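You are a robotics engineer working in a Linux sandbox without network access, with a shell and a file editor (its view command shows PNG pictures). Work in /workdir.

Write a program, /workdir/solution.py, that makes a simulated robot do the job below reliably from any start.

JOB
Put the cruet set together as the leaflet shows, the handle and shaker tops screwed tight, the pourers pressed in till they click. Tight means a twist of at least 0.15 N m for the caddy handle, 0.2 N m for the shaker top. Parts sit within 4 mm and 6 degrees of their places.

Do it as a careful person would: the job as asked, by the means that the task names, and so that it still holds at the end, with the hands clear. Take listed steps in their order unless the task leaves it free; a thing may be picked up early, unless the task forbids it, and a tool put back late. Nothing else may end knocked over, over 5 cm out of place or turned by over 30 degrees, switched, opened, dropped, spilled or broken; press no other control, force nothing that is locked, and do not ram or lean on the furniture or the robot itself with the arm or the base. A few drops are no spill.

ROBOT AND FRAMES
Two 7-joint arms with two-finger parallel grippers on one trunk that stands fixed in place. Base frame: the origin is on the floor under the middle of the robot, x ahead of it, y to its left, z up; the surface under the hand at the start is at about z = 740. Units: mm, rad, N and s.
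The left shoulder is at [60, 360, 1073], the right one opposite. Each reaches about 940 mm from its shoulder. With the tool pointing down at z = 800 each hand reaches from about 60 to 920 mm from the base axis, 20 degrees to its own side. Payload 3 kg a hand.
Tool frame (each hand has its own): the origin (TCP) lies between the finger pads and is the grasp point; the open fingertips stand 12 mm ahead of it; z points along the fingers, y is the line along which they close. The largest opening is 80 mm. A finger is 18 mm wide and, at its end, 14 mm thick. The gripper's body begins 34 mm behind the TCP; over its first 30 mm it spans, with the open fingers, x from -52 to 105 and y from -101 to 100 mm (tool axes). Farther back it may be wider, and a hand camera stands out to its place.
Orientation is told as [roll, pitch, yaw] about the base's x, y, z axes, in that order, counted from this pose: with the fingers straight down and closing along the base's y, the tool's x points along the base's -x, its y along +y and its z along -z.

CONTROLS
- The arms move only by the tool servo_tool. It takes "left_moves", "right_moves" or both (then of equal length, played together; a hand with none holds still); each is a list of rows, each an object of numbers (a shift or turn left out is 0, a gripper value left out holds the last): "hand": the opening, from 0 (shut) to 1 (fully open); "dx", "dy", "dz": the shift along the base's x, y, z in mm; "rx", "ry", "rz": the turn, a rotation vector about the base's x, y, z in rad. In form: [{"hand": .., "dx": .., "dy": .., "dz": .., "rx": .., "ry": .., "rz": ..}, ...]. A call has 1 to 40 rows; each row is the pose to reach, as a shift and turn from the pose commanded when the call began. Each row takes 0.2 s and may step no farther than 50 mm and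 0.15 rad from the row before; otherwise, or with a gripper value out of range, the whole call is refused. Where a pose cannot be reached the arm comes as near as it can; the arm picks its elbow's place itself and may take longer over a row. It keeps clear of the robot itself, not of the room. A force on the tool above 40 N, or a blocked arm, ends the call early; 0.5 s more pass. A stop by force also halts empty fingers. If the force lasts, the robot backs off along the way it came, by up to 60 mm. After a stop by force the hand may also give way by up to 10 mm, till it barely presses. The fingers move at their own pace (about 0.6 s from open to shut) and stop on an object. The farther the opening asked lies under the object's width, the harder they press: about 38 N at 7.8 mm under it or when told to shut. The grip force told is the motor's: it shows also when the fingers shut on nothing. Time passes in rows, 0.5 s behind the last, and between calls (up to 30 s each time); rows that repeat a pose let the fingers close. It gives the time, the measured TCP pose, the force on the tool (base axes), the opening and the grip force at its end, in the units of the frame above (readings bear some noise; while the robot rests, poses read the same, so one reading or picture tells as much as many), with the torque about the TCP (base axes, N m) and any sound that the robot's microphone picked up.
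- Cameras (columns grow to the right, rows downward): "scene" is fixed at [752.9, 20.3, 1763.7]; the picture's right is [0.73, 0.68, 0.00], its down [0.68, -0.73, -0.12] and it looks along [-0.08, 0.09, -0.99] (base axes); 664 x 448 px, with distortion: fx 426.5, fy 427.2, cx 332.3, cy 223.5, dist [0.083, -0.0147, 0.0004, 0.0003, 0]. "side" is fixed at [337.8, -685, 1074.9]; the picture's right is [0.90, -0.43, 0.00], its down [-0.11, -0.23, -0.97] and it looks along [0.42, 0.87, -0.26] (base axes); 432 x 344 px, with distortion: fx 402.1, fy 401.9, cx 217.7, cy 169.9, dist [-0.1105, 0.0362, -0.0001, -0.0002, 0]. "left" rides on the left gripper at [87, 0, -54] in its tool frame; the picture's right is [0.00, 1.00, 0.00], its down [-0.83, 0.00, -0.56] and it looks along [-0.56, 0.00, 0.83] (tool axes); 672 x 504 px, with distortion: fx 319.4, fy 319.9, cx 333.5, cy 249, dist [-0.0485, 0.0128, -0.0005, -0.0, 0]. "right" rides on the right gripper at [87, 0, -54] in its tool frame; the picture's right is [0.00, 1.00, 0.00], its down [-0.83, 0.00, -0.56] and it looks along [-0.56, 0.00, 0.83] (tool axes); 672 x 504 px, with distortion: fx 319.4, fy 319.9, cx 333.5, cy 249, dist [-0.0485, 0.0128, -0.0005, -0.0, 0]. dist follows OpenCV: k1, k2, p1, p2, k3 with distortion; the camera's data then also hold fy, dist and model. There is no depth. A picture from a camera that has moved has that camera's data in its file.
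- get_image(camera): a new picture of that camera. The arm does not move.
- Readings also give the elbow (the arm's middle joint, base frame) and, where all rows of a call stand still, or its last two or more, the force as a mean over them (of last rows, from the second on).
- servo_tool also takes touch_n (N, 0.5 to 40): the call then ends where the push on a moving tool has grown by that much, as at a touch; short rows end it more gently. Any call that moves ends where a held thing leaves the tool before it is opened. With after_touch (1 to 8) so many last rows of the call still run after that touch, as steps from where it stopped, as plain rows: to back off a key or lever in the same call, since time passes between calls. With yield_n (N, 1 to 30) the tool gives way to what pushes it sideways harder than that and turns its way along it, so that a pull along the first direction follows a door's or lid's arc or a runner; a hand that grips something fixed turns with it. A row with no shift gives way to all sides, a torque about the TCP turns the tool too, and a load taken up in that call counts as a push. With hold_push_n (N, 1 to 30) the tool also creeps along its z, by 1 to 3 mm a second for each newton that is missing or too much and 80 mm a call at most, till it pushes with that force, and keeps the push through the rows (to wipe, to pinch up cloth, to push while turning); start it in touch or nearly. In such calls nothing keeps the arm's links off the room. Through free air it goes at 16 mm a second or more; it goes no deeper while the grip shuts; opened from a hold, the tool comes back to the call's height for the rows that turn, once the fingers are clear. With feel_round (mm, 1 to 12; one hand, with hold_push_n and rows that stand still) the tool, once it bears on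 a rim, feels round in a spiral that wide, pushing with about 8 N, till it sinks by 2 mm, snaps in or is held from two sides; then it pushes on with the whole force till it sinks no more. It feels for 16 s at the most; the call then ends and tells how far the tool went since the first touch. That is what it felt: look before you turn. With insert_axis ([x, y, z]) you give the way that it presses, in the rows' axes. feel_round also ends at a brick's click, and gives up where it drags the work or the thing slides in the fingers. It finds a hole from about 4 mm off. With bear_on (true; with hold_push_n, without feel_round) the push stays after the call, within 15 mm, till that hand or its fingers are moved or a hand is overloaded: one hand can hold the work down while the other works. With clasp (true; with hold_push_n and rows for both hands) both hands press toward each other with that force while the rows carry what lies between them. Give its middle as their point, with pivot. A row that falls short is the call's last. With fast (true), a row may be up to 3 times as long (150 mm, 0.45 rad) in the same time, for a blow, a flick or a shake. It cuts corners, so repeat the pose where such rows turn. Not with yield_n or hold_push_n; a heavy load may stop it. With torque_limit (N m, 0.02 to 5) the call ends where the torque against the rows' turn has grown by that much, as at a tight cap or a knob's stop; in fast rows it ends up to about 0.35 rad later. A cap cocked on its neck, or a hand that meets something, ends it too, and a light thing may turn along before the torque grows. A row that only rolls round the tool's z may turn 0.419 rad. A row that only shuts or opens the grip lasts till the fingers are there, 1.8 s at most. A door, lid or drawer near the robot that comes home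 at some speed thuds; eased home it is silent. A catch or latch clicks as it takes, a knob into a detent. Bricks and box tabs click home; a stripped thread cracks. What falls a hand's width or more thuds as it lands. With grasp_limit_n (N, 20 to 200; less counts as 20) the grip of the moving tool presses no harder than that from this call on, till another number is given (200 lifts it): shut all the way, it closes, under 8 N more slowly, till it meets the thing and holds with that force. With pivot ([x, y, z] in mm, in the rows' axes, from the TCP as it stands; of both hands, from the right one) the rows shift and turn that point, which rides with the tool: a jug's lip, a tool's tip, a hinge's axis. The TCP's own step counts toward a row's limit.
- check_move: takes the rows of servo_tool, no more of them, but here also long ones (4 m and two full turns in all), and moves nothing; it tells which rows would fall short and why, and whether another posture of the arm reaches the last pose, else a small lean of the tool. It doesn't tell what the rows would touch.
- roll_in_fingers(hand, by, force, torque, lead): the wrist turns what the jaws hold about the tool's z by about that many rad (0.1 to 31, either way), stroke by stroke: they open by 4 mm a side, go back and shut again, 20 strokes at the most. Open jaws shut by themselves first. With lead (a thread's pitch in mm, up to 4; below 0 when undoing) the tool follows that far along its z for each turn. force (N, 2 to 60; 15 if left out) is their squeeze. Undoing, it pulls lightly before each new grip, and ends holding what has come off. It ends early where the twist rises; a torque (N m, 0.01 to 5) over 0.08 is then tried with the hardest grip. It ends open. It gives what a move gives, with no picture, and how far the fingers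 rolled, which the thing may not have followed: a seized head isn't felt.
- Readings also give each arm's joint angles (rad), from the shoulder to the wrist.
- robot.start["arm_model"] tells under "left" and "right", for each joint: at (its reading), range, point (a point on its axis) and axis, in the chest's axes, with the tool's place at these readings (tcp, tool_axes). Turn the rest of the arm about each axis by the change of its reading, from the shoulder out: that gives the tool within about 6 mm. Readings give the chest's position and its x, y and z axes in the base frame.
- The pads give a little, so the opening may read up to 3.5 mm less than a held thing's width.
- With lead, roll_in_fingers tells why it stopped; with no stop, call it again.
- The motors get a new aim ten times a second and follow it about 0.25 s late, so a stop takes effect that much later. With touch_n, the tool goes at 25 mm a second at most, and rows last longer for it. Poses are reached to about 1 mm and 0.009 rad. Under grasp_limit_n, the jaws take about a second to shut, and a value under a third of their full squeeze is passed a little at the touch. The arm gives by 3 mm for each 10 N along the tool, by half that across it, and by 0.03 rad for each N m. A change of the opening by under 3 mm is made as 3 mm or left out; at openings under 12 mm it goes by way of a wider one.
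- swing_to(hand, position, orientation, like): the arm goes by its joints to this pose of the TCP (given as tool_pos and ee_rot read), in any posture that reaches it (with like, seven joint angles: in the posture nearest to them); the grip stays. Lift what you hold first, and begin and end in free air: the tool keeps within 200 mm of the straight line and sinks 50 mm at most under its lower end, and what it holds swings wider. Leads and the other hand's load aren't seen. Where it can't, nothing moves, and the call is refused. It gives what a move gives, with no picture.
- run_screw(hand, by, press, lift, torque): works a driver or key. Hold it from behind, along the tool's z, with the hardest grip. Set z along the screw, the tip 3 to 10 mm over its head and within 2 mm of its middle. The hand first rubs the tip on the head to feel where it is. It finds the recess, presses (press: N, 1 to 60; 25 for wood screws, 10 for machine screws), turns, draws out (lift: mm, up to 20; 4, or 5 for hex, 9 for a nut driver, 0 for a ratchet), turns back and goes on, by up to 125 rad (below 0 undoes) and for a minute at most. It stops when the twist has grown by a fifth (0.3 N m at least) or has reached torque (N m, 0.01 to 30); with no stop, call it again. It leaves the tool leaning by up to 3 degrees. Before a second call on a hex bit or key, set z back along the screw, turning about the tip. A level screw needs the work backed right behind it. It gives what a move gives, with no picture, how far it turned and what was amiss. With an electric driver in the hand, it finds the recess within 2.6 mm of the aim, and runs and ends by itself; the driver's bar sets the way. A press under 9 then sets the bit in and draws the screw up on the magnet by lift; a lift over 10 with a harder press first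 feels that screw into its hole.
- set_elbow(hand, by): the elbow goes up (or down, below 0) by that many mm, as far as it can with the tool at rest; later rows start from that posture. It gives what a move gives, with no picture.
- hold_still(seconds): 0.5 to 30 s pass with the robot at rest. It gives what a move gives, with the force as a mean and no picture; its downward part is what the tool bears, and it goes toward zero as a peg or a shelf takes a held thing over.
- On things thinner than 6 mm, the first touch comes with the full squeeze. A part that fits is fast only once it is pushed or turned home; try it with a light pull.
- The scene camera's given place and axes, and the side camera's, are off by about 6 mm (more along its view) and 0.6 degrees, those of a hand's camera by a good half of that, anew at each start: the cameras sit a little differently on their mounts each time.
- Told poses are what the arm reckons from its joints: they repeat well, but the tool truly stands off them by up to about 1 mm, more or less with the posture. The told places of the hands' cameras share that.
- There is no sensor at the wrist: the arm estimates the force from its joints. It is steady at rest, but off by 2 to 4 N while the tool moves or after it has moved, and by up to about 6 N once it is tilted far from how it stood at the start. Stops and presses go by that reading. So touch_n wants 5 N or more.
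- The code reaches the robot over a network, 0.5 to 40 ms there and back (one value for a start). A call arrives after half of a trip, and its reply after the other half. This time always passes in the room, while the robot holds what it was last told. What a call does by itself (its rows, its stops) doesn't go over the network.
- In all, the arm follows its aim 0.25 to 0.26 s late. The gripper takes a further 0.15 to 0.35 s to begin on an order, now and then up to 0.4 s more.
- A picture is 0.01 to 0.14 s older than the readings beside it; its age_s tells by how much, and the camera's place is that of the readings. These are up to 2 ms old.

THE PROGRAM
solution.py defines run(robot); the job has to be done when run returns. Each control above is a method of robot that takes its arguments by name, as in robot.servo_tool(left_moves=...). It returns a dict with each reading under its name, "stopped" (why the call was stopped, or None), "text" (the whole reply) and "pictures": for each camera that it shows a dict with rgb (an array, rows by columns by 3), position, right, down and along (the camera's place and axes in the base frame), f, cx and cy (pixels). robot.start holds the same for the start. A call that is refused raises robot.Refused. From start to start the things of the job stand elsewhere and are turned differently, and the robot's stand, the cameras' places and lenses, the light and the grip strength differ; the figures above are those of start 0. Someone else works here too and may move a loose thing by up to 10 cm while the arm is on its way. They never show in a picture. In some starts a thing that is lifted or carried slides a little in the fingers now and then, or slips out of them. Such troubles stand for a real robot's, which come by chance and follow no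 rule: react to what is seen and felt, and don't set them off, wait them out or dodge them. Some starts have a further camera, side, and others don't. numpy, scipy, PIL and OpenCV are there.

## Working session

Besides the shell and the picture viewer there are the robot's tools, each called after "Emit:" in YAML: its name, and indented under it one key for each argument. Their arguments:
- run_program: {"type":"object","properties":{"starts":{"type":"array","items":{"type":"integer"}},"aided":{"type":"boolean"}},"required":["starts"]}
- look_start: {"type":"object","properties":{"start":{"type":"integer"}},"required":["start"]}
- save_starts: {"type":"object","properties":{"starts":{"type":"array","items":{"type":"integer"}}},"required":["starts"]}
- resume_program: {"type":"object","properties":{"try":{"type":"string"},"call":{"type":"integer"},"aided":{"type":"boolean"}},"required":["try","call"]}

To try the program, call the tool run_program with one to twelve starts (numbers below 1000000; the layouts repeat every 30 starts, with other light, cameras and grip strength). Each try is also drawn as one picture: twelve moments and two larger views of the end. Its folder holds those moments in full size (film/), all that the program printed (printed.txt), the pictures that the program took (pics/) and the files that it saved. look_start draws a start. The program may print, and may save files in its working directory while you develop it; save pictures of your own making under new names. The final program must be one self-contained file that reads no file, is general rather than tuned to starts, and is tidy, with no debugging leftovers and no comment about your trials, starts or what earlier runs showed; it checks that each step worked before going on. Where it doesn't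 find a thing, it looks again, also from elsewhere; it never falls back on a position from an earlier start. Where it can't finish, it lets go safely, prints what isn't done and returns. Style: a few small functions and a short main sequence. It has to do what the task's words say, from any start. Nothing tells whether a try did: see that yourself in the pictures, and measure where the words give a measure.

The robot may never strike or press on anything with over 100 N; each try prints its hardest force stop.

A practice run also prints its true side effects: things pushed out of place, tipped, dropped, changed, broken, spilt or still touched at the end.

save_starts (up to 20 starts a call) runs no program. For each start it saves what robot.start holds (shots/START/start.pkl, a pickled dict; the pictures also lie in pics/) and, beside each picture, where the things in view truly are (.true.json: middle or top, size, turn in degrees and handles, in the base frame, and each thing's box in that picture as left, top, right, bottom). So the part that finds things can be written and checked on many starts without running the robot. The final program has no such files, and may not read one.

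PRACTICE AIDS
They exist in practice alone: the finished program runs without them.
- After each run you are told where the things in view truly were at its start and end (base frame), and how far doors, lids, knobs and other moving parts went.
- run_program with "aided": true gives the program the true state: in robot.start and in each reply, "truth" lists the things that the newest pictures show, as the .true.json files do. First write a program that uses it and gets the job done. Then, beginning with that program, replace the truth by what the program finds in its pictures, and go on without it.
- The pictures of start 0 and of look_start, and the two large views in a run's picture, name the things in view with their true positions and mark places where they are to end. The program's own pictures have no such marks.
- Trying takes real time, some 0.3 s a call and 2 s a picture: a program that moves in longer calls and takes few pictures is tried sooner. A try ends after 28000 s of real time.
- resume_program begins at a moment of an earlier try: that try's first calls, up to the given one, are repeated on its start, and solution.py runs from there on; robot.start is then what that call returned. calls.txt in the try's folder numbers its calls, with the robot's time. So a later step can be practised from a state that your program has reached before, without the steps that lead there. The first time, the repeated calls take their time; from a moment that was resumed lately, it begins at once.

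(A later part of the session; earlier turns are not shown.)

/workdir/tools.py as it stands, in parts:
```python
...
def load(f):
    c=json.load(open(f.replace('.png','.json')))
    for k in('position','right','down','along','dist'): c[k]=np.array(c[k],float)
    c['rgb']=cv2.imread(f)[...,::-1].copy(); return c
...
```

Emit:
run_program:
  starts: [423,425,427,429,430,432,438,439,444,447,448,449]

```text
start 423: the program ran to its end; ended at 1391 s after 879 calls; force stops 0; side effects: none; picture: runs/033_start423/film.png
truly, at the start (base frame, mm): caddy base middle [556.0, -14.0, 774.0], turned 53.0 degrees; gallery plate middle [600.0, 257.0, 759.0], turned -94.0 degrees; oil bottle middle [717.0, -224.0, 806.0], turned 89.0 degrees; vinegar bottle middle [715.0, -324.0, 806.0], turned 89.0 degrees; shaker jar middle [642.0, -222.0, 790.0], turned 89.0 degrees; shaker jar middle [640.0, -322.0, 790.0], turned 89.0 degrees; caddy handle middle [700.0, 143.0, 804.0], turned 86.0 degrees; pourer middle [711.0, 295.0, 775.0], turned 86.0 degrees; pourer middle [706.0, 220.0, 775.0], turned 86.0 degrees; shaker top middle [571.0, -220.0, 754.0], turned 89.0 degrees; shaker top middle [569.0, -320.0, 754.0], turned 89.0 degrees; grey bottle tray middle [643.0, -272.0, 747.0], turned -91.0 degrees; grey caddy tray middle [623.0, 231.0, 750.0], turned -94.0 degrees; tea towel middle [790.0, -549.0, 763.0], its own corners [[923.0, -462.0, 762.0], [906.0, -546.0, 741.0], [693.0, -586.0, 741.0], [814.0, -522.0, 785.0]], 24% lying open
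truly, at the end (base frame, mm): caddy base middle [388.0, 0.0, 774.0], turned 45.0 degrees; gallery plate middle [388.0, 1.0, 794.0], turned -44.0 degrees; oil bottle middle [388.0, 56.0, 817.0], turned 146.0 degrees; vinegar bottle middle [388.0, -54.0, 817.0], turned 31.0 degrees; shaker jar middle [443.0, 3.0, 801.0], turned 16.0 degrees; shaker jar middle [332.0, 0.0, 801.0], turned -158.0 degrees; caddy handle middle [388.0, 0.0, 857.0], turned 84.0 degrees; pourer middle [388.0, -54.0, 892.0], turned 38.0 degrees; pourer middle [388.0, 56.0, 892.0], turned 15.0 degrees; shaker top middle [443.0, 3.0, 844.0], turned -164.0 degrees; shaker top middle [332.0, 0.0, 844.0], turned 23.0 degrees; grey bottle tray middle [643.0, -272.0, 747.0], turned -91.0 degrees; grey caddy tray middle [623.0, 231.0, 750.0], turned -94.0 degrees
The cruet set is assembled.

start 425: the program ran to its end; ended at 1378 s after 878 calls; force stops 0; side effects: none; picture: runs/033_start425/film.png
truly, at the start (base frame, mm): caddy base middle [632.0, 88.0, 774.0], turned -178.0 degrees; gallery plate middle [606.0, 370.0, 759.0], turned -85.0 degrees; oil bottle middle [719.0, -106.0, 806.0], turned 91.0 degrees; vinegar bottle middle [721.0, -206.0, 806.0], turned 91.0 degrees; shaker jar middle [644.0, -107.0, 790.0], turned 91.0 degrees; shaker jar middle [646.0, -207.0, 790.0], turned 91.0 degrees; caddy handle middle [722.0, 272.0, 804.0], turned 95.0 degrees; pourer middle [710.0, 424.0, 775.0], turned 95.0 degrees; pourer middle [716.0, 349.0, 775.0], turned 95.0 degrees; shaker top middle [573.0, -108.0, 754.0], turned 91.0 degrees; shaker top middle [575.0, -208.0, 754.0], turned 91.0 degrees; grey caddy tray middle [633.0, 347.0, 750.0], turned -85.0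 degrees; grey bottle tray middle [647.0, -157.0, 747.0], turned -89.0 degrees; tea towel middle [790.0, -449.0, 763.0], its own corners [[923.0, -362.0, 762.0], [906.0, -446.0, 741.0], [693.0, -486.0, 741.0], [813.0, -422.0, 785.0]], 24% lying open
truly, at the end (base frame, mm): caddy base middle [399.0, 3.0, 774.0], turned 135.0 degrees; gallery plate middle [398.0, 4.0, 794.0], turned -46.0 degrees; oil bottle middle [398.0, 59.0, 817.0], turned 151.0 degrees; vinegar bottle middle [397.0, -52.0, 817.0], turned 35.0 degrees; shaker jar middle [453.0, 4.0, 801.0], turned 49.0 degrees; shaker jar middle [343.0, 5.0, 801.0], turned -139.0 degrees; caddy handle middle [399.0, 3.0, 857.0], turned 110.0 degrees; pourer middle [397.0, -52.0, 892.0], turned 51.0 degrees; pourer middle [398.0, 59.0, 892.0], turned 75.0 degrees; shaker top middle [453.0, 4.0, 844.0], turned -132.0 degrees; shaker top middle [343.0, 5.0, 844.0], turned 51.0 degrees; grey caddy tray middle [633.0, 347.0, 750.0], turned -85.0 degrees
The cruet set is assembled.

start 427: the program ran to its end; ended at 1402 s after 872 calls; force stops 0; side effects: none; picture: runs/033_start427/film.png
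truly, at the start (base frame, mm): caddy base middle [693.0, 115.0, 774.0], turned 3.0 degrees; gallery plate middle [701.0, 394.0, 759.0], turned -85.0 degrees; oil bottle middle [814.0, -53.0, 806.0], turned 95.0 degrees; vinegar bottle middle [823.0, -152.0, 806.0], turned 95.0 degrees; shaker jar middle [739.0, -60.0, 790.0], turned 95.0 degrees; shaker jar middle [749.0, -159.0, 790.0], turned 95.0 degrees; caddy handle middle [818.0, 298.0, 804.0], turned 95.0 degrees; pourer middle [805.0, 449.0, 775.0], turned 95.0 degrees; pourer middle [812.0, 375.0, 775.0], turned 95.0 degrees; shaker top middle [669.0, -66.0, 754.0], turned 95.0 degrees; shaker top middle [678.0, -166.0, 754.0], turned 95.0 degrees; grey bottle tray middle [746.0, -109.0, 747.0], turned -85.0 degrees; grey caddy tray middle [729.0, 372.0, 750.0], turned -85.0 degrees
truly, at the end (base frame, mm): caddy base middle [496.0, -2.0, 774.0], turned 29.0 degrees; gallery plate middle [496.0, -2.0, 794.0], turned -61.0 degrees; oil bottle middle [511.0, 51.0, 817.0], turned 38.0 degrees; vinegar bottle middle [480.0, -56.0, 817.0], turned -42.0 degrees; shaker jar middle [549.0, -17.0, 801.0], turned 16.0 degrees; shaker jar middle [443.0, 14.0, 801.0], turned -167.0 degrees; caddy handle middle [496.0, -2.0, 857.0], turned 93.0 degrees; pourer middle [480.0, -56.0, 892.0], turned 119.0 degrees; pourer middle [511.0, 51.0, 892.0], turned 142.0 degrees; shaker top middle [549.0, -17.0, 844.0], turned -163.0 degrees; shaker top middle [443.0, 14.0, 844.0], turned 10.0 degrees
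The cruet set is assembled.

start 429: the program ran to its end; ended at 1385 s after 875 calls; force stops 0; side effects: none; picture: runs/033_start429/film.png
truly, at the start (base frame, mm): caddy base middle [657.0, 97.0, 774.0], turned 156.0 degrees; gallery plate middle [659.0, 357.0, 759.0], turned -87.0 degrees; oil bottle middle [767.0, -137.0, 806.0], turned 86.0 degrees; vinegar bottle middle [760.0, -236.0, 806.0], turned 86.0 degrees; shaker jar middle [692.0, -131.0, 790.0], turned 86.0 degrees; shaker jar middle [685.0, -231.0, 790.0], turned 86.0 degrees; caddy handle middle [771.0, 256.0, 804.0], turned 93.0 degrees; pourer middle [764.0, 408.0, 775.0], turned 93.0 degrees; pourer middle [768.0, 333.0, 775.0], turned 93.0 degrees; shaker top middle [621.0, -126.0, 754.0], turned 86.0 degrees; shaker top middle [614.0, -226.0, 754.0], turned 86.0 degrees; grey bottle tray middle [691.0, -181.0, 747.0], turned -94.0 degrees; grey caddy tray middle [685.0, 334.0, 750.0], turned -87.0 degrees
truly, at the end (base frame, mm): caddy base middle [443.0, -4.0, 774.0], turned 118.0 degrees; gallery plate middle [444.0, -5.0, 794.0], turned -62.0 degrees; oil bottle middle [460.0, 48.0, 817.0], turned 120.0 degrees; vinegar bottle middle [427.0, -57.0, 817.0], turned -40.0 degrees; shaker jar middle [496.0, -21.0, 801.0], turned 1.0 degrees; shaker jar middle [391.0, 13.0, 801.0], turned -169.0 degrees; caddy handle middle [443.0, -4.0, 857.0], turned 97.0 degrees; pourer middle [427.0, -57.0, 892.0], turned 117.0 degrees; pourer middle [460.0, 48.0, 892.0], turned 139.0 degrees; shaker top middle [496.0, -21.0, 844.0], turned -178.0 degrees; shaker top middle [391.0, 13.0, 844.0], turned 11.0 degrees; grey caddy tray middle [685.0, 334.0, 750.0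], turned -87.0 degrees
The cruet set is assembled.

start 430: the program ran to its end; ended at 1443 s after 898 calls; force stops 0; side effects: none; picture: runs/033_start430/film.png
truly, at the start (base frame, mm): caddy base middle [645.0, 55.0, 774.0], turned -82.0 degrees; gallery plate middle [644.0, 362.0, 759.0], turned -81.0 degrees; oil bottle middle [753.0, -135.0, 806.0], turned 97.0 degrees; vinegar bottle middle [765.0, -235.0, 806.0], turned 97.0 degrees; shaker jar middle [679.0, -144.0, 790.0], turned 97.0 degrees; shaker jar middle [691.0, -244.0, 790.0], turned 97.0 degrees; caddy handle middle [767.0, 273.0, 804.0], turned 99.0 degrees; pourer middle [744.0, 423.0, 775.0], turned 99.0 degrees; pourer middle [756.0, 349.0, 775.0], turned 99.0 degrees; shaker top middle [608.0, -153.0, 754.0], turned 97.0 degrees; shaker top middle [620.0, -252.0, 754.0], turned 97.0 degrees; grey bottle tray middle [687.0, -194.0, 747.0], turned -83.0 degrees; tea towel middle [840.0, -449.0, 763.0], its own corners [[973.0, -362.0, 762.0], [956.0, -446.0, 741.0], [743.0, -486.0, 741.0], [863.0, -422.0, 785.0]], 24% lying open; grey caddy tray middle [673.0, 341.0, 750.0], turned -81.0 degrees
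truly, at the end (base frame, mm): caddy base middle [438.0, -2.0, 774.0], turned -54.0 degrees; gallery plate middle [438.0, -3.0, 794.0], turned -53.0 degrees; oil bottle middle [446.0, 52.0, 817.0], turned 143.0 degrees; vinegar bottle middle [430.0, -58.0, 817.0], turned -29.0 degrees; shaker jar middle [493.0, -10.0, 801.0], turned 39.0 degrees; shaker jar middle [383.0, 5.0, 801.0], turned -163.0 degrees; caddy handle middle [438.0, -2.0, 857.0], turned 114.0 degrees; pourer middle [430.0, -58.0, 892.0], turned 134.0 degrees; pourer middle [446.0, 52.0, 892.0], turned 157.0 degrees; shaker top middle [493.0, -10.0, 844.0], turned -141.0 degrees; shaker top middle [383.0, 5.0, 844.0], turned 26.0 degrees; grey caddy tray middle [673.0, 341.0, 750.0], turned -81.0 degrees
Trouble: the base is not to be seen
The cruet set is assembled.

start 432: the program ran to its end; ended at 1398 s after 876 calls; force stops 0; side effects: none; picture: runs/033_start432/film.png
truly, at the start (base frame, mm): caddy base middle [720.0, 114.0, 774.0], turned -54.0 degrees; gallery plate middle [710.0, 390.0, 759.0], turned -90.0 degrees; oil bottle middle [813.0, -80.0, 806.0], turned 90.0 degrees; vinegar bottle middle [814.0, -180.0, 806.0], turned 90.0 degrees; shaker jar middle [738.0, -80.0, 790.0], turned 90.0 degrees; shaker jar middle [739.0, -180.0, 790.0], turned 90.0 degrees; caddy handle middle [817.0, 283.0, 804.0], turned 90.0 degrees; pourer middle [818.0, 435.0, 775.0], turned 90.0 degrees; pourer middle [818.0, 360.0, 775.0], turned 90.0 degrees; shaker top middle [667.0, -81.0, 754.0], turned 90.0 degrees; shaker top middle [668.0, -181.0, 754.0], turned 90.0 degrees; grey caddy tray middle [735.0, 365.0, 750.0], turned -90.0 degrees; grey bottle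 tray middle [740.0, -130.0, 747.0], turned -90.0 degrees
truly, at the end (base frame, mm): caddy base middle [490.0, -5.0, 774.0], turned -70.0 degrees; gallery plate middle [491.0, -5.0, 794.0], turned -70.0 degrees; oil bottle middle [515.0, 45.0, 817.0], turned 136.0 degrees; vinegar bottle middle [468.0, -54.0, 817.0], turned -59.0 degrees; shaker jar middle [541.0, -27.0, 801.0], turned 15.0 degrees; shaker jar middle [441.0, 19.0, 801.0], turned -156.0 degrees; caddy handle middle [490.0, -5.0, 857.0], turned 69.0 degrees; pourer middle [468.0, -54.0, 892.0], turned 101.0 degrees; pourer middle [515.0, 45.0, 892.0], turned 78.0 degrees; shaker top middle [541.0, -27.0, 844.0], turned -165.0 degrees; shaker top middle [441.0, 19.0, 844.0], turned 25.0 degrees
The cruet set is assembled.

start 438: the program ran to its end; ended at 1390 s after 891 calls; force stops 0; side effects: none; picture: runs/033_start438/film.png
truly, at the start (base frame, mm): caddy base middle [611.0, 157.0, 774.0], turned -65.0 degrees; gallery plate middle [609.0, 439.0, 759.0], turned -102.0 degrees; oil bottle middle [720.0, -59.0, 806.0], turned 92.0 degrees; vinegar bottle middle [723.0, -159.0, 806.0], turned 92.0 degrees; shaker jar middle [645.0, -62.0, 790.0], turned 92.0 degrees; shaker jar middle [648.0, -162.0, 790.0], turned 92.0 degrees; caddy handle middle [692.0, 313.0, 804.0], turned 78.0 degrees; pourer middle [724.0, 461.0, 775.0], turned 78.0 degrees; pourer middle [709.0, 388.0, 775.0], turned 78.0 degrees; shaker top middle [574.0, -65.0, 754.0], turned 92.0 degrees; shaker top middle [577.0, -165.0, 754.0], turned 92.0 degrees; grey bottle tray middle [648.0, -112.0, 747.0], turned -88.0 degrees; grey caddy tray middle [629.0, 410.0, 750.0], turned -102.0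 degrees; cruet leaflet middle [890.0, 151.0, 873.0], turned -91.0 degrees
truly, at the end (base frame, mm): caddy base middle [407.0, -3.0, 774.0], turned -54.0 degrees; gallery plate middle [407.0, -3.0, 794.0], turned -54.0 degrees; oil bottle middle [415.0, 52.0, 817.0], turned 138.0 degrees; vinegar bottle middle [398.0, -57.0, 817.0], turned -34.0 degrees; shaker jar middle [461.0, -10.0, 801.0], turned 38.0 degrees; shaker jar middle [352.0, 6.0, 801.0], turned -156.0 degrees; caddy handle middle [407.0, -3.0, 857.0], turned 81.0 degrees; pourer middle [398.0, -57.0, 892.0], turned 113.0 degrees; pourer middle [415.0, 52.0, 892.0], turned 101.0 degrees; shaker top middle [461.0, -10.0, 844.0], turned -142.0 degrees; shaker top middle [352.0, 6.0, 844.0], turned 26.0 degrees; grey caddy tray middle [629.0, 410.0, 750.0], turned -102.0 degrees
The cruet set is assembled.

start 439: the program ran to its end; ended at 1398 s after 880 calls; force stops 0; side effects: none; picture: runs/033_start439/film.png
truly, at the start (base frame, mm): caddy base middle [734.0, 44.0, 774.0], turned 76.0 degrees; gallery plate middle [707.0, 343.0, 759.0], turned -97.0 degrees; oil bottle middle [812.0, -182.0, 806.0], turned 96.0 degrees; vinegar bottle middle [823.0, -282.0, 806.0], turned 96.0 degrees; shaker jar middle [738.0, -190.0, 790.0], turned 96.0 degrees; shaker jar middle [748.0, -290.0, 790.0], turned 96.0 degrees; caddy handle middle [801.0, 224.0, 804.0], turned 83.0 degrees; pourer middle [820.0, 375.0, 775.0], turned 83.0 degrees; pourer middle [811.0, 300.0, 775.0], turned 83.0 degrees; shaker top middle [667.0, -198.0, 754.0], turned 96.0 degrees; shaker top middle [678.0, -297.0, 754.0], turned 96.0 degrees; grey bottle tray middle [745.0, -240.0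, 747.0], turned -84.0 degrees; grey caddy tray middle [729.0, 315.0, 750.0], turned -97.0 degrees
truly, at the end (base frame, mm): caddy base middle [490.0, 1.0, 774.0], turned 28.0 degrees; gallery plate middle [490.0, 0.0, 794.0], turned -62.0 degrees; oil bottle middle [505.0, 54.0, 817.0], turned 142.0 degrees; vinegar bottle middle [474.0, -52.0, 817.0], turned -41.0 degrees; shaker jar middle [543.0, -14.0, 801.0], turned 0.0 degrees; shaker jar middle [436.0, 17.0, 801.0], turned -147.0 degrees; caddy handle middle [490.0, 1.0, 857.0], turned 92.0 degrees; pourer middle [474.0, -52.0, 892.0], turned 106.0 degrees; pourer middle [505.0, 54.0, 892.0], turned 82.0 degrees; shaker top middle [543.0, -14.0, 844.0], turned -179.0 degrees; shaker top middle [436.0, 17.0, 844.0], turned 33.0 degrees
The cruet set is assembled.

start 444: the program ran to its end; ended at 1450 s after 903 calls; force stops 0; side effects: none; picture: runs/033_start444/film.png
truly, at the start (base frame, mm): caddy base middle [673.0, -59.0, 774.0], turned 103.0 degrees; gallery plate middle [710.0, 190.0, 759.0], turned -90.0 degrees; oil bottle middle [821.0, -279.0, 806.0], turned 82.0 degrees; vinegar bottle middle [808.0, -378.0, 806.0], turned 82.0 degrees; shaker jar middle [747.0, -269.0, 790.0], turned 82.0 degrees; shaker jar middle [733.0, -368.0, 790.0], turned 82.0 degrees; caddy handle middle [817.0, 83.0, 804.0], turned 90.0 degrees; pourer middle [818.0, 235.0, 775.0], turned 90.0 degrees; pourer middle [818.0, 160.0, 775.0], turned 90.0 degrees; shaker top middle [677.0, -259.0, 754.0], turned 82.0 degrees; shaker top middle [663.0, -358.0, 754.0], turned 82.0 degrees; grey caddy tray middle [735.0, 165.0, 750.0], turned -90.0 degrees; grey bottle tray middle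 [742.0, -319.0, 747.0], turned -98.0 degrees; cruet leaflet middle [1004.0, -132.0, 873.0], turned -93.0 degrees
truly, at the end (base frame, mm): caddy base middle [484.0, 0.0, 774.0], turned 129.0 degrees; gallery plate middle [484.0, 0.0, 794.0], turned -52.0 degrees; oil bottle middle [491.0, 54.0, 817.0], turned 123.0 degrees; vinegar bottle middle [477.0, -54.0, 817.0], turned 21.0 degrees; shaker jar middle [539.0, -6.0, 801.0], turned 34.0 degrees; shaker jar middle [430.0, 7.0, 801.0], turned -158.0 degrees; caddy handle middle [484.0, 0.0, 857.0], turned 88.0 degrees; pourer middle [477.0, -54.0, 892.0], turned 124.0 degrees; pourer middle [491.0, 54.0, 892.0], turned 100.0 degrees; shaker top middle [539.0, -6.0, 844.0], turned -146.0 degrees; shaker top middle [430.0, 7.0, 844.0], turned 33.0 degrees
The cruet set is assembled.

start 447: the program ran to its end; ended at 1478 s after 930 calls; force stops 0; side effects: none; picture: runs/033_start447/film.png
truly, at the start (base frame, mm): caddy base middle [801.0, 126.0, 774.0], turned 108.0 degrees; gallery plate middle [753.0, 406.0, 759.0], turned -90.0 degrees; oil bottle middle [852.0, -56.0, 806.0], turned 92.0 degrees; vinegar bottle middle [855.0, -156.0, 806.0], turned 92.0 degrees; shaker jar middle [777.0, -58.0, 790.0], turned 92.0 degrees; shaker jar middle [780.0, -158.0, 790.0], turned 92.0 degrees; caddy handle middle [861.0, 300.0, 804.0], turned 90.0 degrees; pourer middle [861.0, 452.0, 775.0], turned 90.0 degrees; pourer middle [861.0, 377.0, 775.0], turned 90.0 degrees; shaker top middle [706.0, -60.0, 754.0], turned 92.0 degrees; shaker top middle [709.0, -160.0, 754.0], turned 92.0 degrees; grey caddy tray middle [778.0, 381.0, 750.0], turned -90.0 degrees; grey bottle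 tray middle [781.0, -108.0, 747.0], turned -88.0 degrees
truly, at the end (base frame, mm): caddy base middle [535.0, -3.0, 774.0], turned 123.0 degrees; gallery plate middle [535.0, -4.0, 794.0], turned -57.0 degrees; oil bottle middle [545.0, 50.0, 817.0], turned 34.0 degrees; vinegar bottle middle [523.0, -59.0, 817.0], turned 126.0 degrees; shaker jar middle [589.0, -15.0, 801.0], turned 41.0 degrees; shaker jar middle [480.0, 8.0, 801.0], turned -145.0 degrees; caddy handle middle [535.0, -3.0, 857.0], turned 114.0 degrees; pourer middle [523.0, -59.0, 892.0], turned 114.0 degrees; pourer middle [545.0, 50.0, 892.0], turned 32.0 degrees; shaker top middle [589.0, -15.0, 844.0], turned -151.0 degrees; shaker top middle [480.0, 8.0, 844.0], turned 41.0 degrees
Trouble: the first jar slipped in the fingers
The cruet set is assembled.

start 448: the program ran to its end; ended at 1381 s after 870 calls; force stops 0; side effects: none; picture: runs/033_start448/film.png
truly, at the start (base frame, mm): caddy base middle [541.0, 11.0, 774.0], turned -4.0 degrees; gallery plate middle [613.0, 322.0, 759.0], turned -98.0 degrees; oil bottle middle [709.0, -173.0, 806.0], turned 89.0 degrees; vinegar bottle middle [707.0, -273.0, 806.0], turned 89.0 degrees; shaker jar middle [634.0, -172.0, 790.0], turned 89.0 degrees; shaker jar middle [632.0, -272.0, 790.0], turned 89.0 degrees; caddy handle middle [705.0, 201.0, 804.0], turned 82.0 degrees; pourer middle [726.0, 352.0, 775.0], turned 82.0 degrees; pourer middle [716.0, 277.0, 775.0], turned 82.0 degrees; shaker top middle [563.0, -170.0, 754.0], turned 89.0 degrees; shaker top middle [561.0, -270.0, 754.0], turned 89.0 degrees; grey caddy tray middle [635.0, 294.0, 750.0], turned -98.0 degrees; grey bottle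 tray middle [635.0, -222.0, 747.0], turned -91.0 degrees; cruet leaflet middle [901.0, 39.0, 873.0], turned -91.0 degrees; tea towel middle [790.0, -499.0, 763.0], its own corners [[923.0, -412.0, 762.0], [906.0, -496.0, 741.0], [693.0, -536.0, 741.0], [814.0, -472.0, 785.0]], 24% lying open
truly, at the end (base frame, mm): caddy base middle [382.0, 2.0, 774.0], turned -47.0 degrees; gallery plate middle [382.0, 2.0, 794.0], turned -47.0 degrees; oil bottle middle [383.0, 57.0, 817.0], turned 146.0 degrees; vinegar bottle middle [379.0, -53.0, 817.0], turned 31.0 degrees; shaker jar middle [436.0, 1.0, 801.0], turned 46.0 degrees; shaker jar middle [325.0, 3.0, 801.0], turned -132.0 degrees; caddy handle middle [382.0, 2.0, 857.0], turned 85.0 degrees; pourer middle [379.0, -53.0, 892.0], turned 116.0 degrees; pourer middle [383.0, 57.0, 892.0], turned 93.0 degrees; shaker top middle [436.0, 1.0, 844.0], turned -134.0 degrees; shaker top middle [325.0, 3.0, 844.0], turned 51.0 degrees; grey caddy tray middle [634.0, 294.0, 750.0], turned -98.0 degrees; grey bottle tray middle [635.0, -222.0, 747.0], turned -91.0 degrees
The cruet set is assembled.

start 449: the program ran to its end; ended at 1413 s after 884 calls; force stops 0; side effects: none; picture: runs/033_start449/film.png
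truly, at the start (base frame, mm): caddy base middle [658.0, 6.0, 774.0], turned 14.0 degrees; gallery plate middle [611.0, 301.0, 759.0], turned -97.0 degrees; oil bottle middle [718.0, -187.0, 806.0], turned 87.0 degrees; vinegar bottle middle [712.0, -287.0, 806.0], turned 87.0 degrees; shaker jar middle [643.0, -182.0, 790.0], turned 87.0 degrees; shaker jar middle [637.0, -282.0, 790.0], turned 87.0 degrees; caddy handle middle [704.0, 181.0, 804.0], turned 83.0 degrees; pourer middle [724.0, 332.0, 775.0], turned 83.0 degrees; pourer middle [714.0, 258.0, 775.0], turned 83.0 degrees; shaker top middle [573.0, -178.0, 754.0], turned 87.0 degrees; shaker top middle [567.0, -278.0, 754.0], turned 87.0 degrees; grey caddy tray middle [633.0, 273.0, 750.0], turned -97.0 degrees; grey bottle tray middle [642.0, -232.0, 747.0], turned -93.0 degrees; tea towel middle [790.0, -499.0, 763.0], its own corners [[923.0, -412.0, 762.0], [906.0, -496.0, 741.0], [693.0, -536.0, 741.0], [814.0, -472.0, 785.0]], 24% lying open; cruet leaflet middle [893.0, -46.0, 873.0], turned -90.0 degrees
truly, at the end (base frame, mm): caddy base middle [397.0, -1.0, 774.0], turned 56.0 degrees; gallery plate middle [398.0, -2.0, 794.0], turned -33.0 degrees; oil bottle middle [387.0, 53.0, 817.0], turned 155.0 degrees; vinegar bottle middle [409.0, -56.0, 817.0], turned 35.0 degrees; shaker jar middle [452.0, 10.0, 801.0], turned 1.0 degrees; shaker jar middle [343.0, -13.0, 801.0], turned -150.0 degrees; caddy handle middle [397.0, -1.0, 857.0], turned 91.0 degrees; pourer middle [409.0, -56.0, 892.0], turned 47.0 degrees; pourer middle [387.0, 53.0, 892.0], turned 24.0 degrees; shaker top middle [452.0, 10.0, 844.0], turned -179.0 degrees; shaker top middle [343.0, -13.0, 844.0], turned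 30.0 degrees; grey caddy tray middle [632.0, 273.0, 750.0], turned -97.0 degrees; grey bottle tray middle [642.0, -232.0, 747.0], turned -93.0 degrees
The cruet set is assembled.
```

```bash
cd /workdir && md5sum solution.py old/final_v7.py && ls runs/033_start447 && cat > t28.py <<'E'
import numpy as np
# end truth of run 033, copied from its reply: (x, y, z, yaw)
# order: base, plate, oil, vinegar, jar1, jar2, handle, pourer(vinegar), pourer(oil), top1, top2
E={
423:[(388,0,774,45),(388,1,794,-44),(388,56,817,146),(388,-54,817,31),(443,3,801,16),(332,0,801,-158),(388,0,857,84),(388,-54,892,38),(388,56,892,15),(443,3,844,-164),(332,0,844,23)],
425:[(399,3,774,135),(398,4,794,-46),(398,59,817,151),(397,-52,817,35),(453,4,801,49),(343,5,801,-139),(399,3,857,110),(397,-52,892,51),(398,59,892,75),(453,4,844,-132),(343,5,844,51)],
427:[(496,-2,774,29),(496,-2,794,-61),(511,51,817,38),(480,-56,817,-42),(549,-17,801,16),(443,14,801,-167),(496,-2,857,93),(480,-56,892,119),(511,51,892,142),(549,-17,844,-163),(443,14,844,10)],
429:[(443,-4,774,118),(444,-5,794,-62),(460,48,817,120),(427,-57,817,-40),(496,-21,801,1),(391,13,801,-169),(443,-4,857,97),(427,-57,892,117),(460,48,892,139),(496,-21,844,-178),(391,13,844,11)],
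430:[(438,-2,774,-54),(438,-3,794,-53),(446,52,817,143),(430,-58,817,-29),(493,-10,801,39),(383,5,801,-163),(438,-2,857,114),(430,-58,892,134),(446,52,892,157),(493,-10,844,-141),(383,5,844,26)],
432:[(490,-5,774,-70),(491,-5,794,-70),(515,45,817,136),(468,-54,817,-59),(541,-27,801,15),(441,19,801,-156),(490,-5,857,69),(468,-54,892,101),(515,45,892,78),(541,-27,844,-165),(441,19,844,25)],
438:[(407,-3,774,-54),(407,-3,794,-54),(415,52,817,138),(398,-57,817,-34),(461,-10,801,38),(352,6,801,-156),(407,-3,857,81),(398,-57,892,113),(415,52,892,101),(461,-10,844,-142),(352,6,844,26)],
439:[(490,1,774,28),(490,0,794,-62),(505,54,817,142),(474,-52,817,-41),(543,-14,801,0),(436,17,801,-147),(490,1,857,92),(474,-52,892,106),(505,54,892,82),(543,-14,844,-179),(436,17,844,33)],
444:[(484,0,774,129),(484,0,794,-52),(491,54,817,123),(477,-54,817,21),(539,-6,801,34),(430,7,801,-158),(484,0,857,88),(477,-54,892,124),(491,54,892,100),(539,-6,844,-146),(430,7,844,33)],
447:[(535,-3,774,123),(535,-4,794,-57),(545,50,817,34),(523,-59,817,126),(589,-15,801,41),(480,8,801,-145),(535,-3,857,114),(523,-59,892,114),(545,50,892,32),(589,-15,844,-151),(480,8,844,41)],
448:[(382,2,774,-47),(382,2,794,-47),(383,57,817,146),(379,-53,817,31),(436,1,801,46),(325,3,801,-132),(382,2,857,85),(379,-53,892,116),(383,57,892,93),(436,1,844,-134),(325,3,844,51)],
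449:[(397,-1,774,56),(398,-2,794,-33),(387,53,817,155),(409,-56,817,35),(452,10,801,1),(343,-13,801,-150),(397,-1,857,91),(409,-56,892,47),(387,53,892,24),(452,10,844,-179),(343,-13,844,30)],
}
wrap=lambda a,p:(a+p/2)%p-p/2
for s,v in E.items():
    v=np.array(v,float);b,p=v[0],v[1]
    a=np.radians(p[3]);R=np.array([[np.cos(a),-np.sin(a),0],[np.sin(a),np.cos(a),0],[0,0,1]])
    want=[(0,0,0),(0,0,20),(-39,39,43),(39,-39,43),(39,39,27),(-39,-39,27),(0,0,83),(39,-39,118),(-39,39,118),(39,39,70),(-39,-39,70)]
    err=np.linalg.norm(v[:,:3]-(b[:3]+np.array(want)@R.T),axis=1)
    print(s,'worst offset %.1f mm'%err.max(),'plate-base %+d deg'%wrap(p[3]-b[3],90),
          'top-jar minus 180:',wrap(v[9,3]-v[4,3]-180,360),wrap(v[10,3]-v[5,3]-180,360))
E
python3 t28.py; for d in runs/033_*; do echo "$d: $(tr '\n' ';' < $d/printed.txt)"; done; head -5 runs/033_start447/calls.txt
```

```text
e98ca82846c76f219b40e5a291725716  solution.py
e98ca82846c76f219b40e5a291725716  old/final_v7.py
calls.txt
film
film.png
pics
printed.txt
solution.py
423 worst offset 2.0 mm plate-base +1 deg top-jar minus 180: 0.0 1.0
425 worst offset 2.3 mm plate-base -1 deg top-jar minus 180: -1.0 10.0
427 worst offset 1.3 mm plate-base +0 deg top-jar minus 180: 1.0 -3.0
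429 worst offset 1.4 mm plate-base +0 deg top-jar minus 180: 1.0 0.0
430 worst offset 1.4 mm plate-base +1 deg top-jar minus 180: 0.0 9.0
432 worst offset 1.7 mm plate-base +0 deg top-jar minus 180: 0.0 1.0
438 worst offset 1.7 mm plate-base +0 deg top-jar minus 180: 0.0 2.0
439 worst offset 1.3 mm plate-base +0 deg top-jar minus 180: 1.0 0.0
444 worst offset 0.8 mm plate-base -1 deg top-jar minus 180: 0.0 11.0
447 worst offset 2.1 mm plate-base +0 deg top-jar minus 180: -12.0 6.0
448 worst offset 2.1 mm plate-base +0 deg top-jar minus 180: 0.0 3.0
449 worst offset 1.5 mm plate-base +1 deg top-jar minus 180: 0.0 0.0
runs/033_start423: The cruet set is assembled.;
runs/033_start425: The cruet set is assembled.;
runs/033_start427: The cruet set is assembled.;
runs/033_start429: The cruet set is assembled.;
runs/033_start430: Trouble: the base is not to be seen;The cruet set is assembled.;
runs/033_start432: The cruet set is assembled.;
runs/033_start438: The cruet set is assembled.;
runs/033_start439: The cruet set is assembled.;
runs/033_start444: The cruet set is assembled.;
runs/033_start447: Trouble: the first jar slipped in the fingers;The cruet set is assembled.;
runs/033_start448: The cruet set is assembled.;
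runs/033_start449: The cruet set is assembled.;
1 2.0 s servo_tool
2 3.7 s servo_tool
3 3.7 s get_image
4 7.1 s servo_tool
5 7.1 s get_image
```

View /workdir/runs/033_start447/film.png

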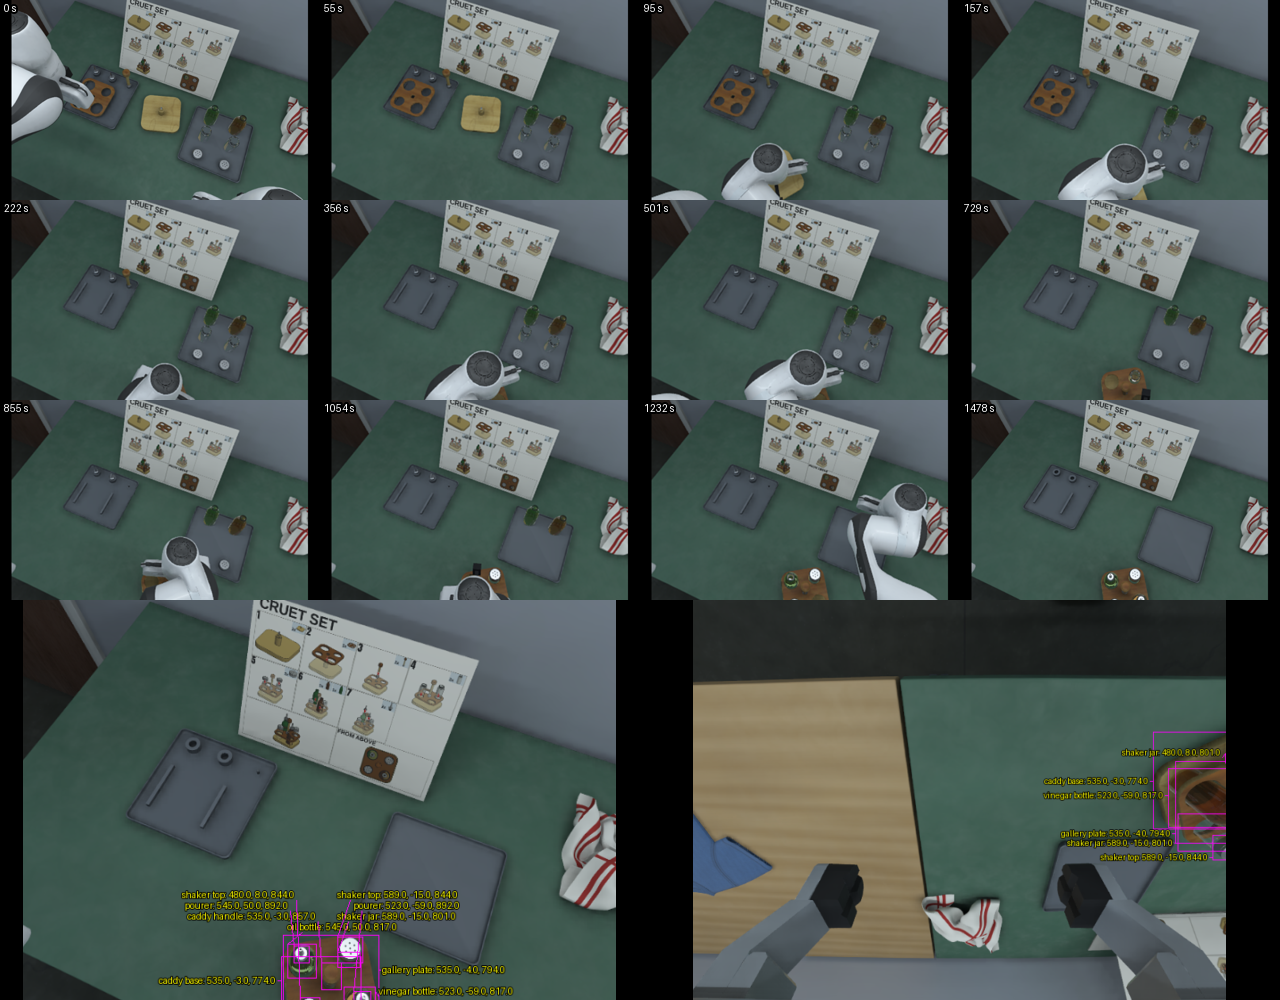

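View /workdir/runs/033_start430/film.png

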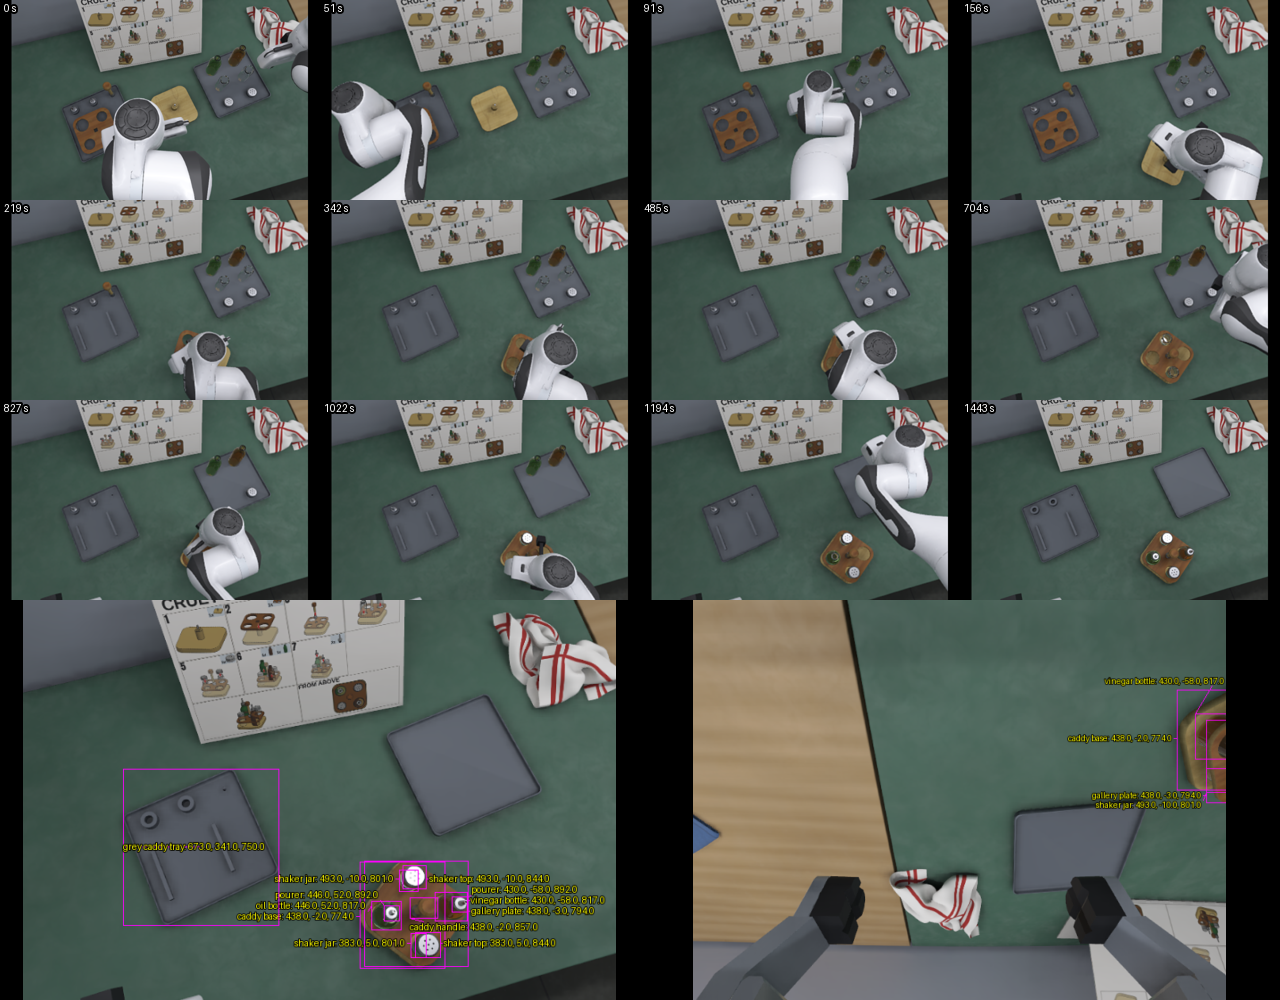

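```bash
cd /workdir && ls runs/033_start425/pics | head -4; ls runs/033_start425/pics | wc -l; python3 - <<'E'
import json,glob,numpy as np
def cams(s):
    out=[]
    for f in sorted(glob.glob(f'runs/033_start{s}/pics/*.json')):
        if 'true' in f or not('right' in f or 'left' in f): continue
        d=json.load(open(f))
        if 'position' not in d: continue
        p=np.array(d['position'])+42*np.array(d['down'])+93.5*np.array(d['along'])
        r=d['right']; yaw=np.degrees(np.arctan2(r[1],r[0]))-90
        out.append((f.split('/')[-1][:-5],p,(yaw+180)%360-180))
    return out
for s in (423,425,430,444,447):
    print('==',s)
    for n,p,y in cams(s):
        if 'right' in n and (p[2]<765 or 812<p[2]<824) : print('  ',n,p.round(0),'yaw %.1f'%y)
E
```

```text
000_left.json
000_left.png
000_right.json
000_right.png
352
== 423
   067_right [390.   0. 814.] yaw -0.1
   358_right [ 643. -222.  819.] yaw -0.0
   405_right [ 641. -322.  820.] yaw -0.2
   463_right [ 573. -220.  760.] yaw 0.5
   599_right [ 571. -321.  759.] yaw -0.1
== 425
   357_right [ 647. -108.  819.] yaw 0.1
   400_right [ 648. -208.  820.] yaw 0.2
   456_right [ 575. -110.  759.] yaw 0.4
   589_right [ 576. -209.  760.] yaw -0.2
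== 430
   364_right [ 679. -145.  820.] yaw 0.2
   407_right [ 691. -243.  820.] yaw 0.0
   467_right [ 609. -153.  760.] yaw 0.0
   600_right [ 620. -253.  760.] yaw 0.1
== 444
   071_right [483.  -1. 814.] yaw 32.9
   379_right [ 748. -270.  819.] yaw 0.4
   427_right [ 734. -369.  819.] yaw 0.2
   485_right [ 678. -261.  760.] yaw -0.0
   616_right [ 664. -359.  759.] yaw 0.3
== 447
   368_right [778. -58. 819.] yaw -0.3
   411_right [ 519. -279.  814.] yaw 0.3
   456_right [ 781. -157.  819.] yaw -0.0
   514_right [708. -60. 760.] yaw 11.2
   638_right [ 711. -160.  760.] yaw -0.1
```

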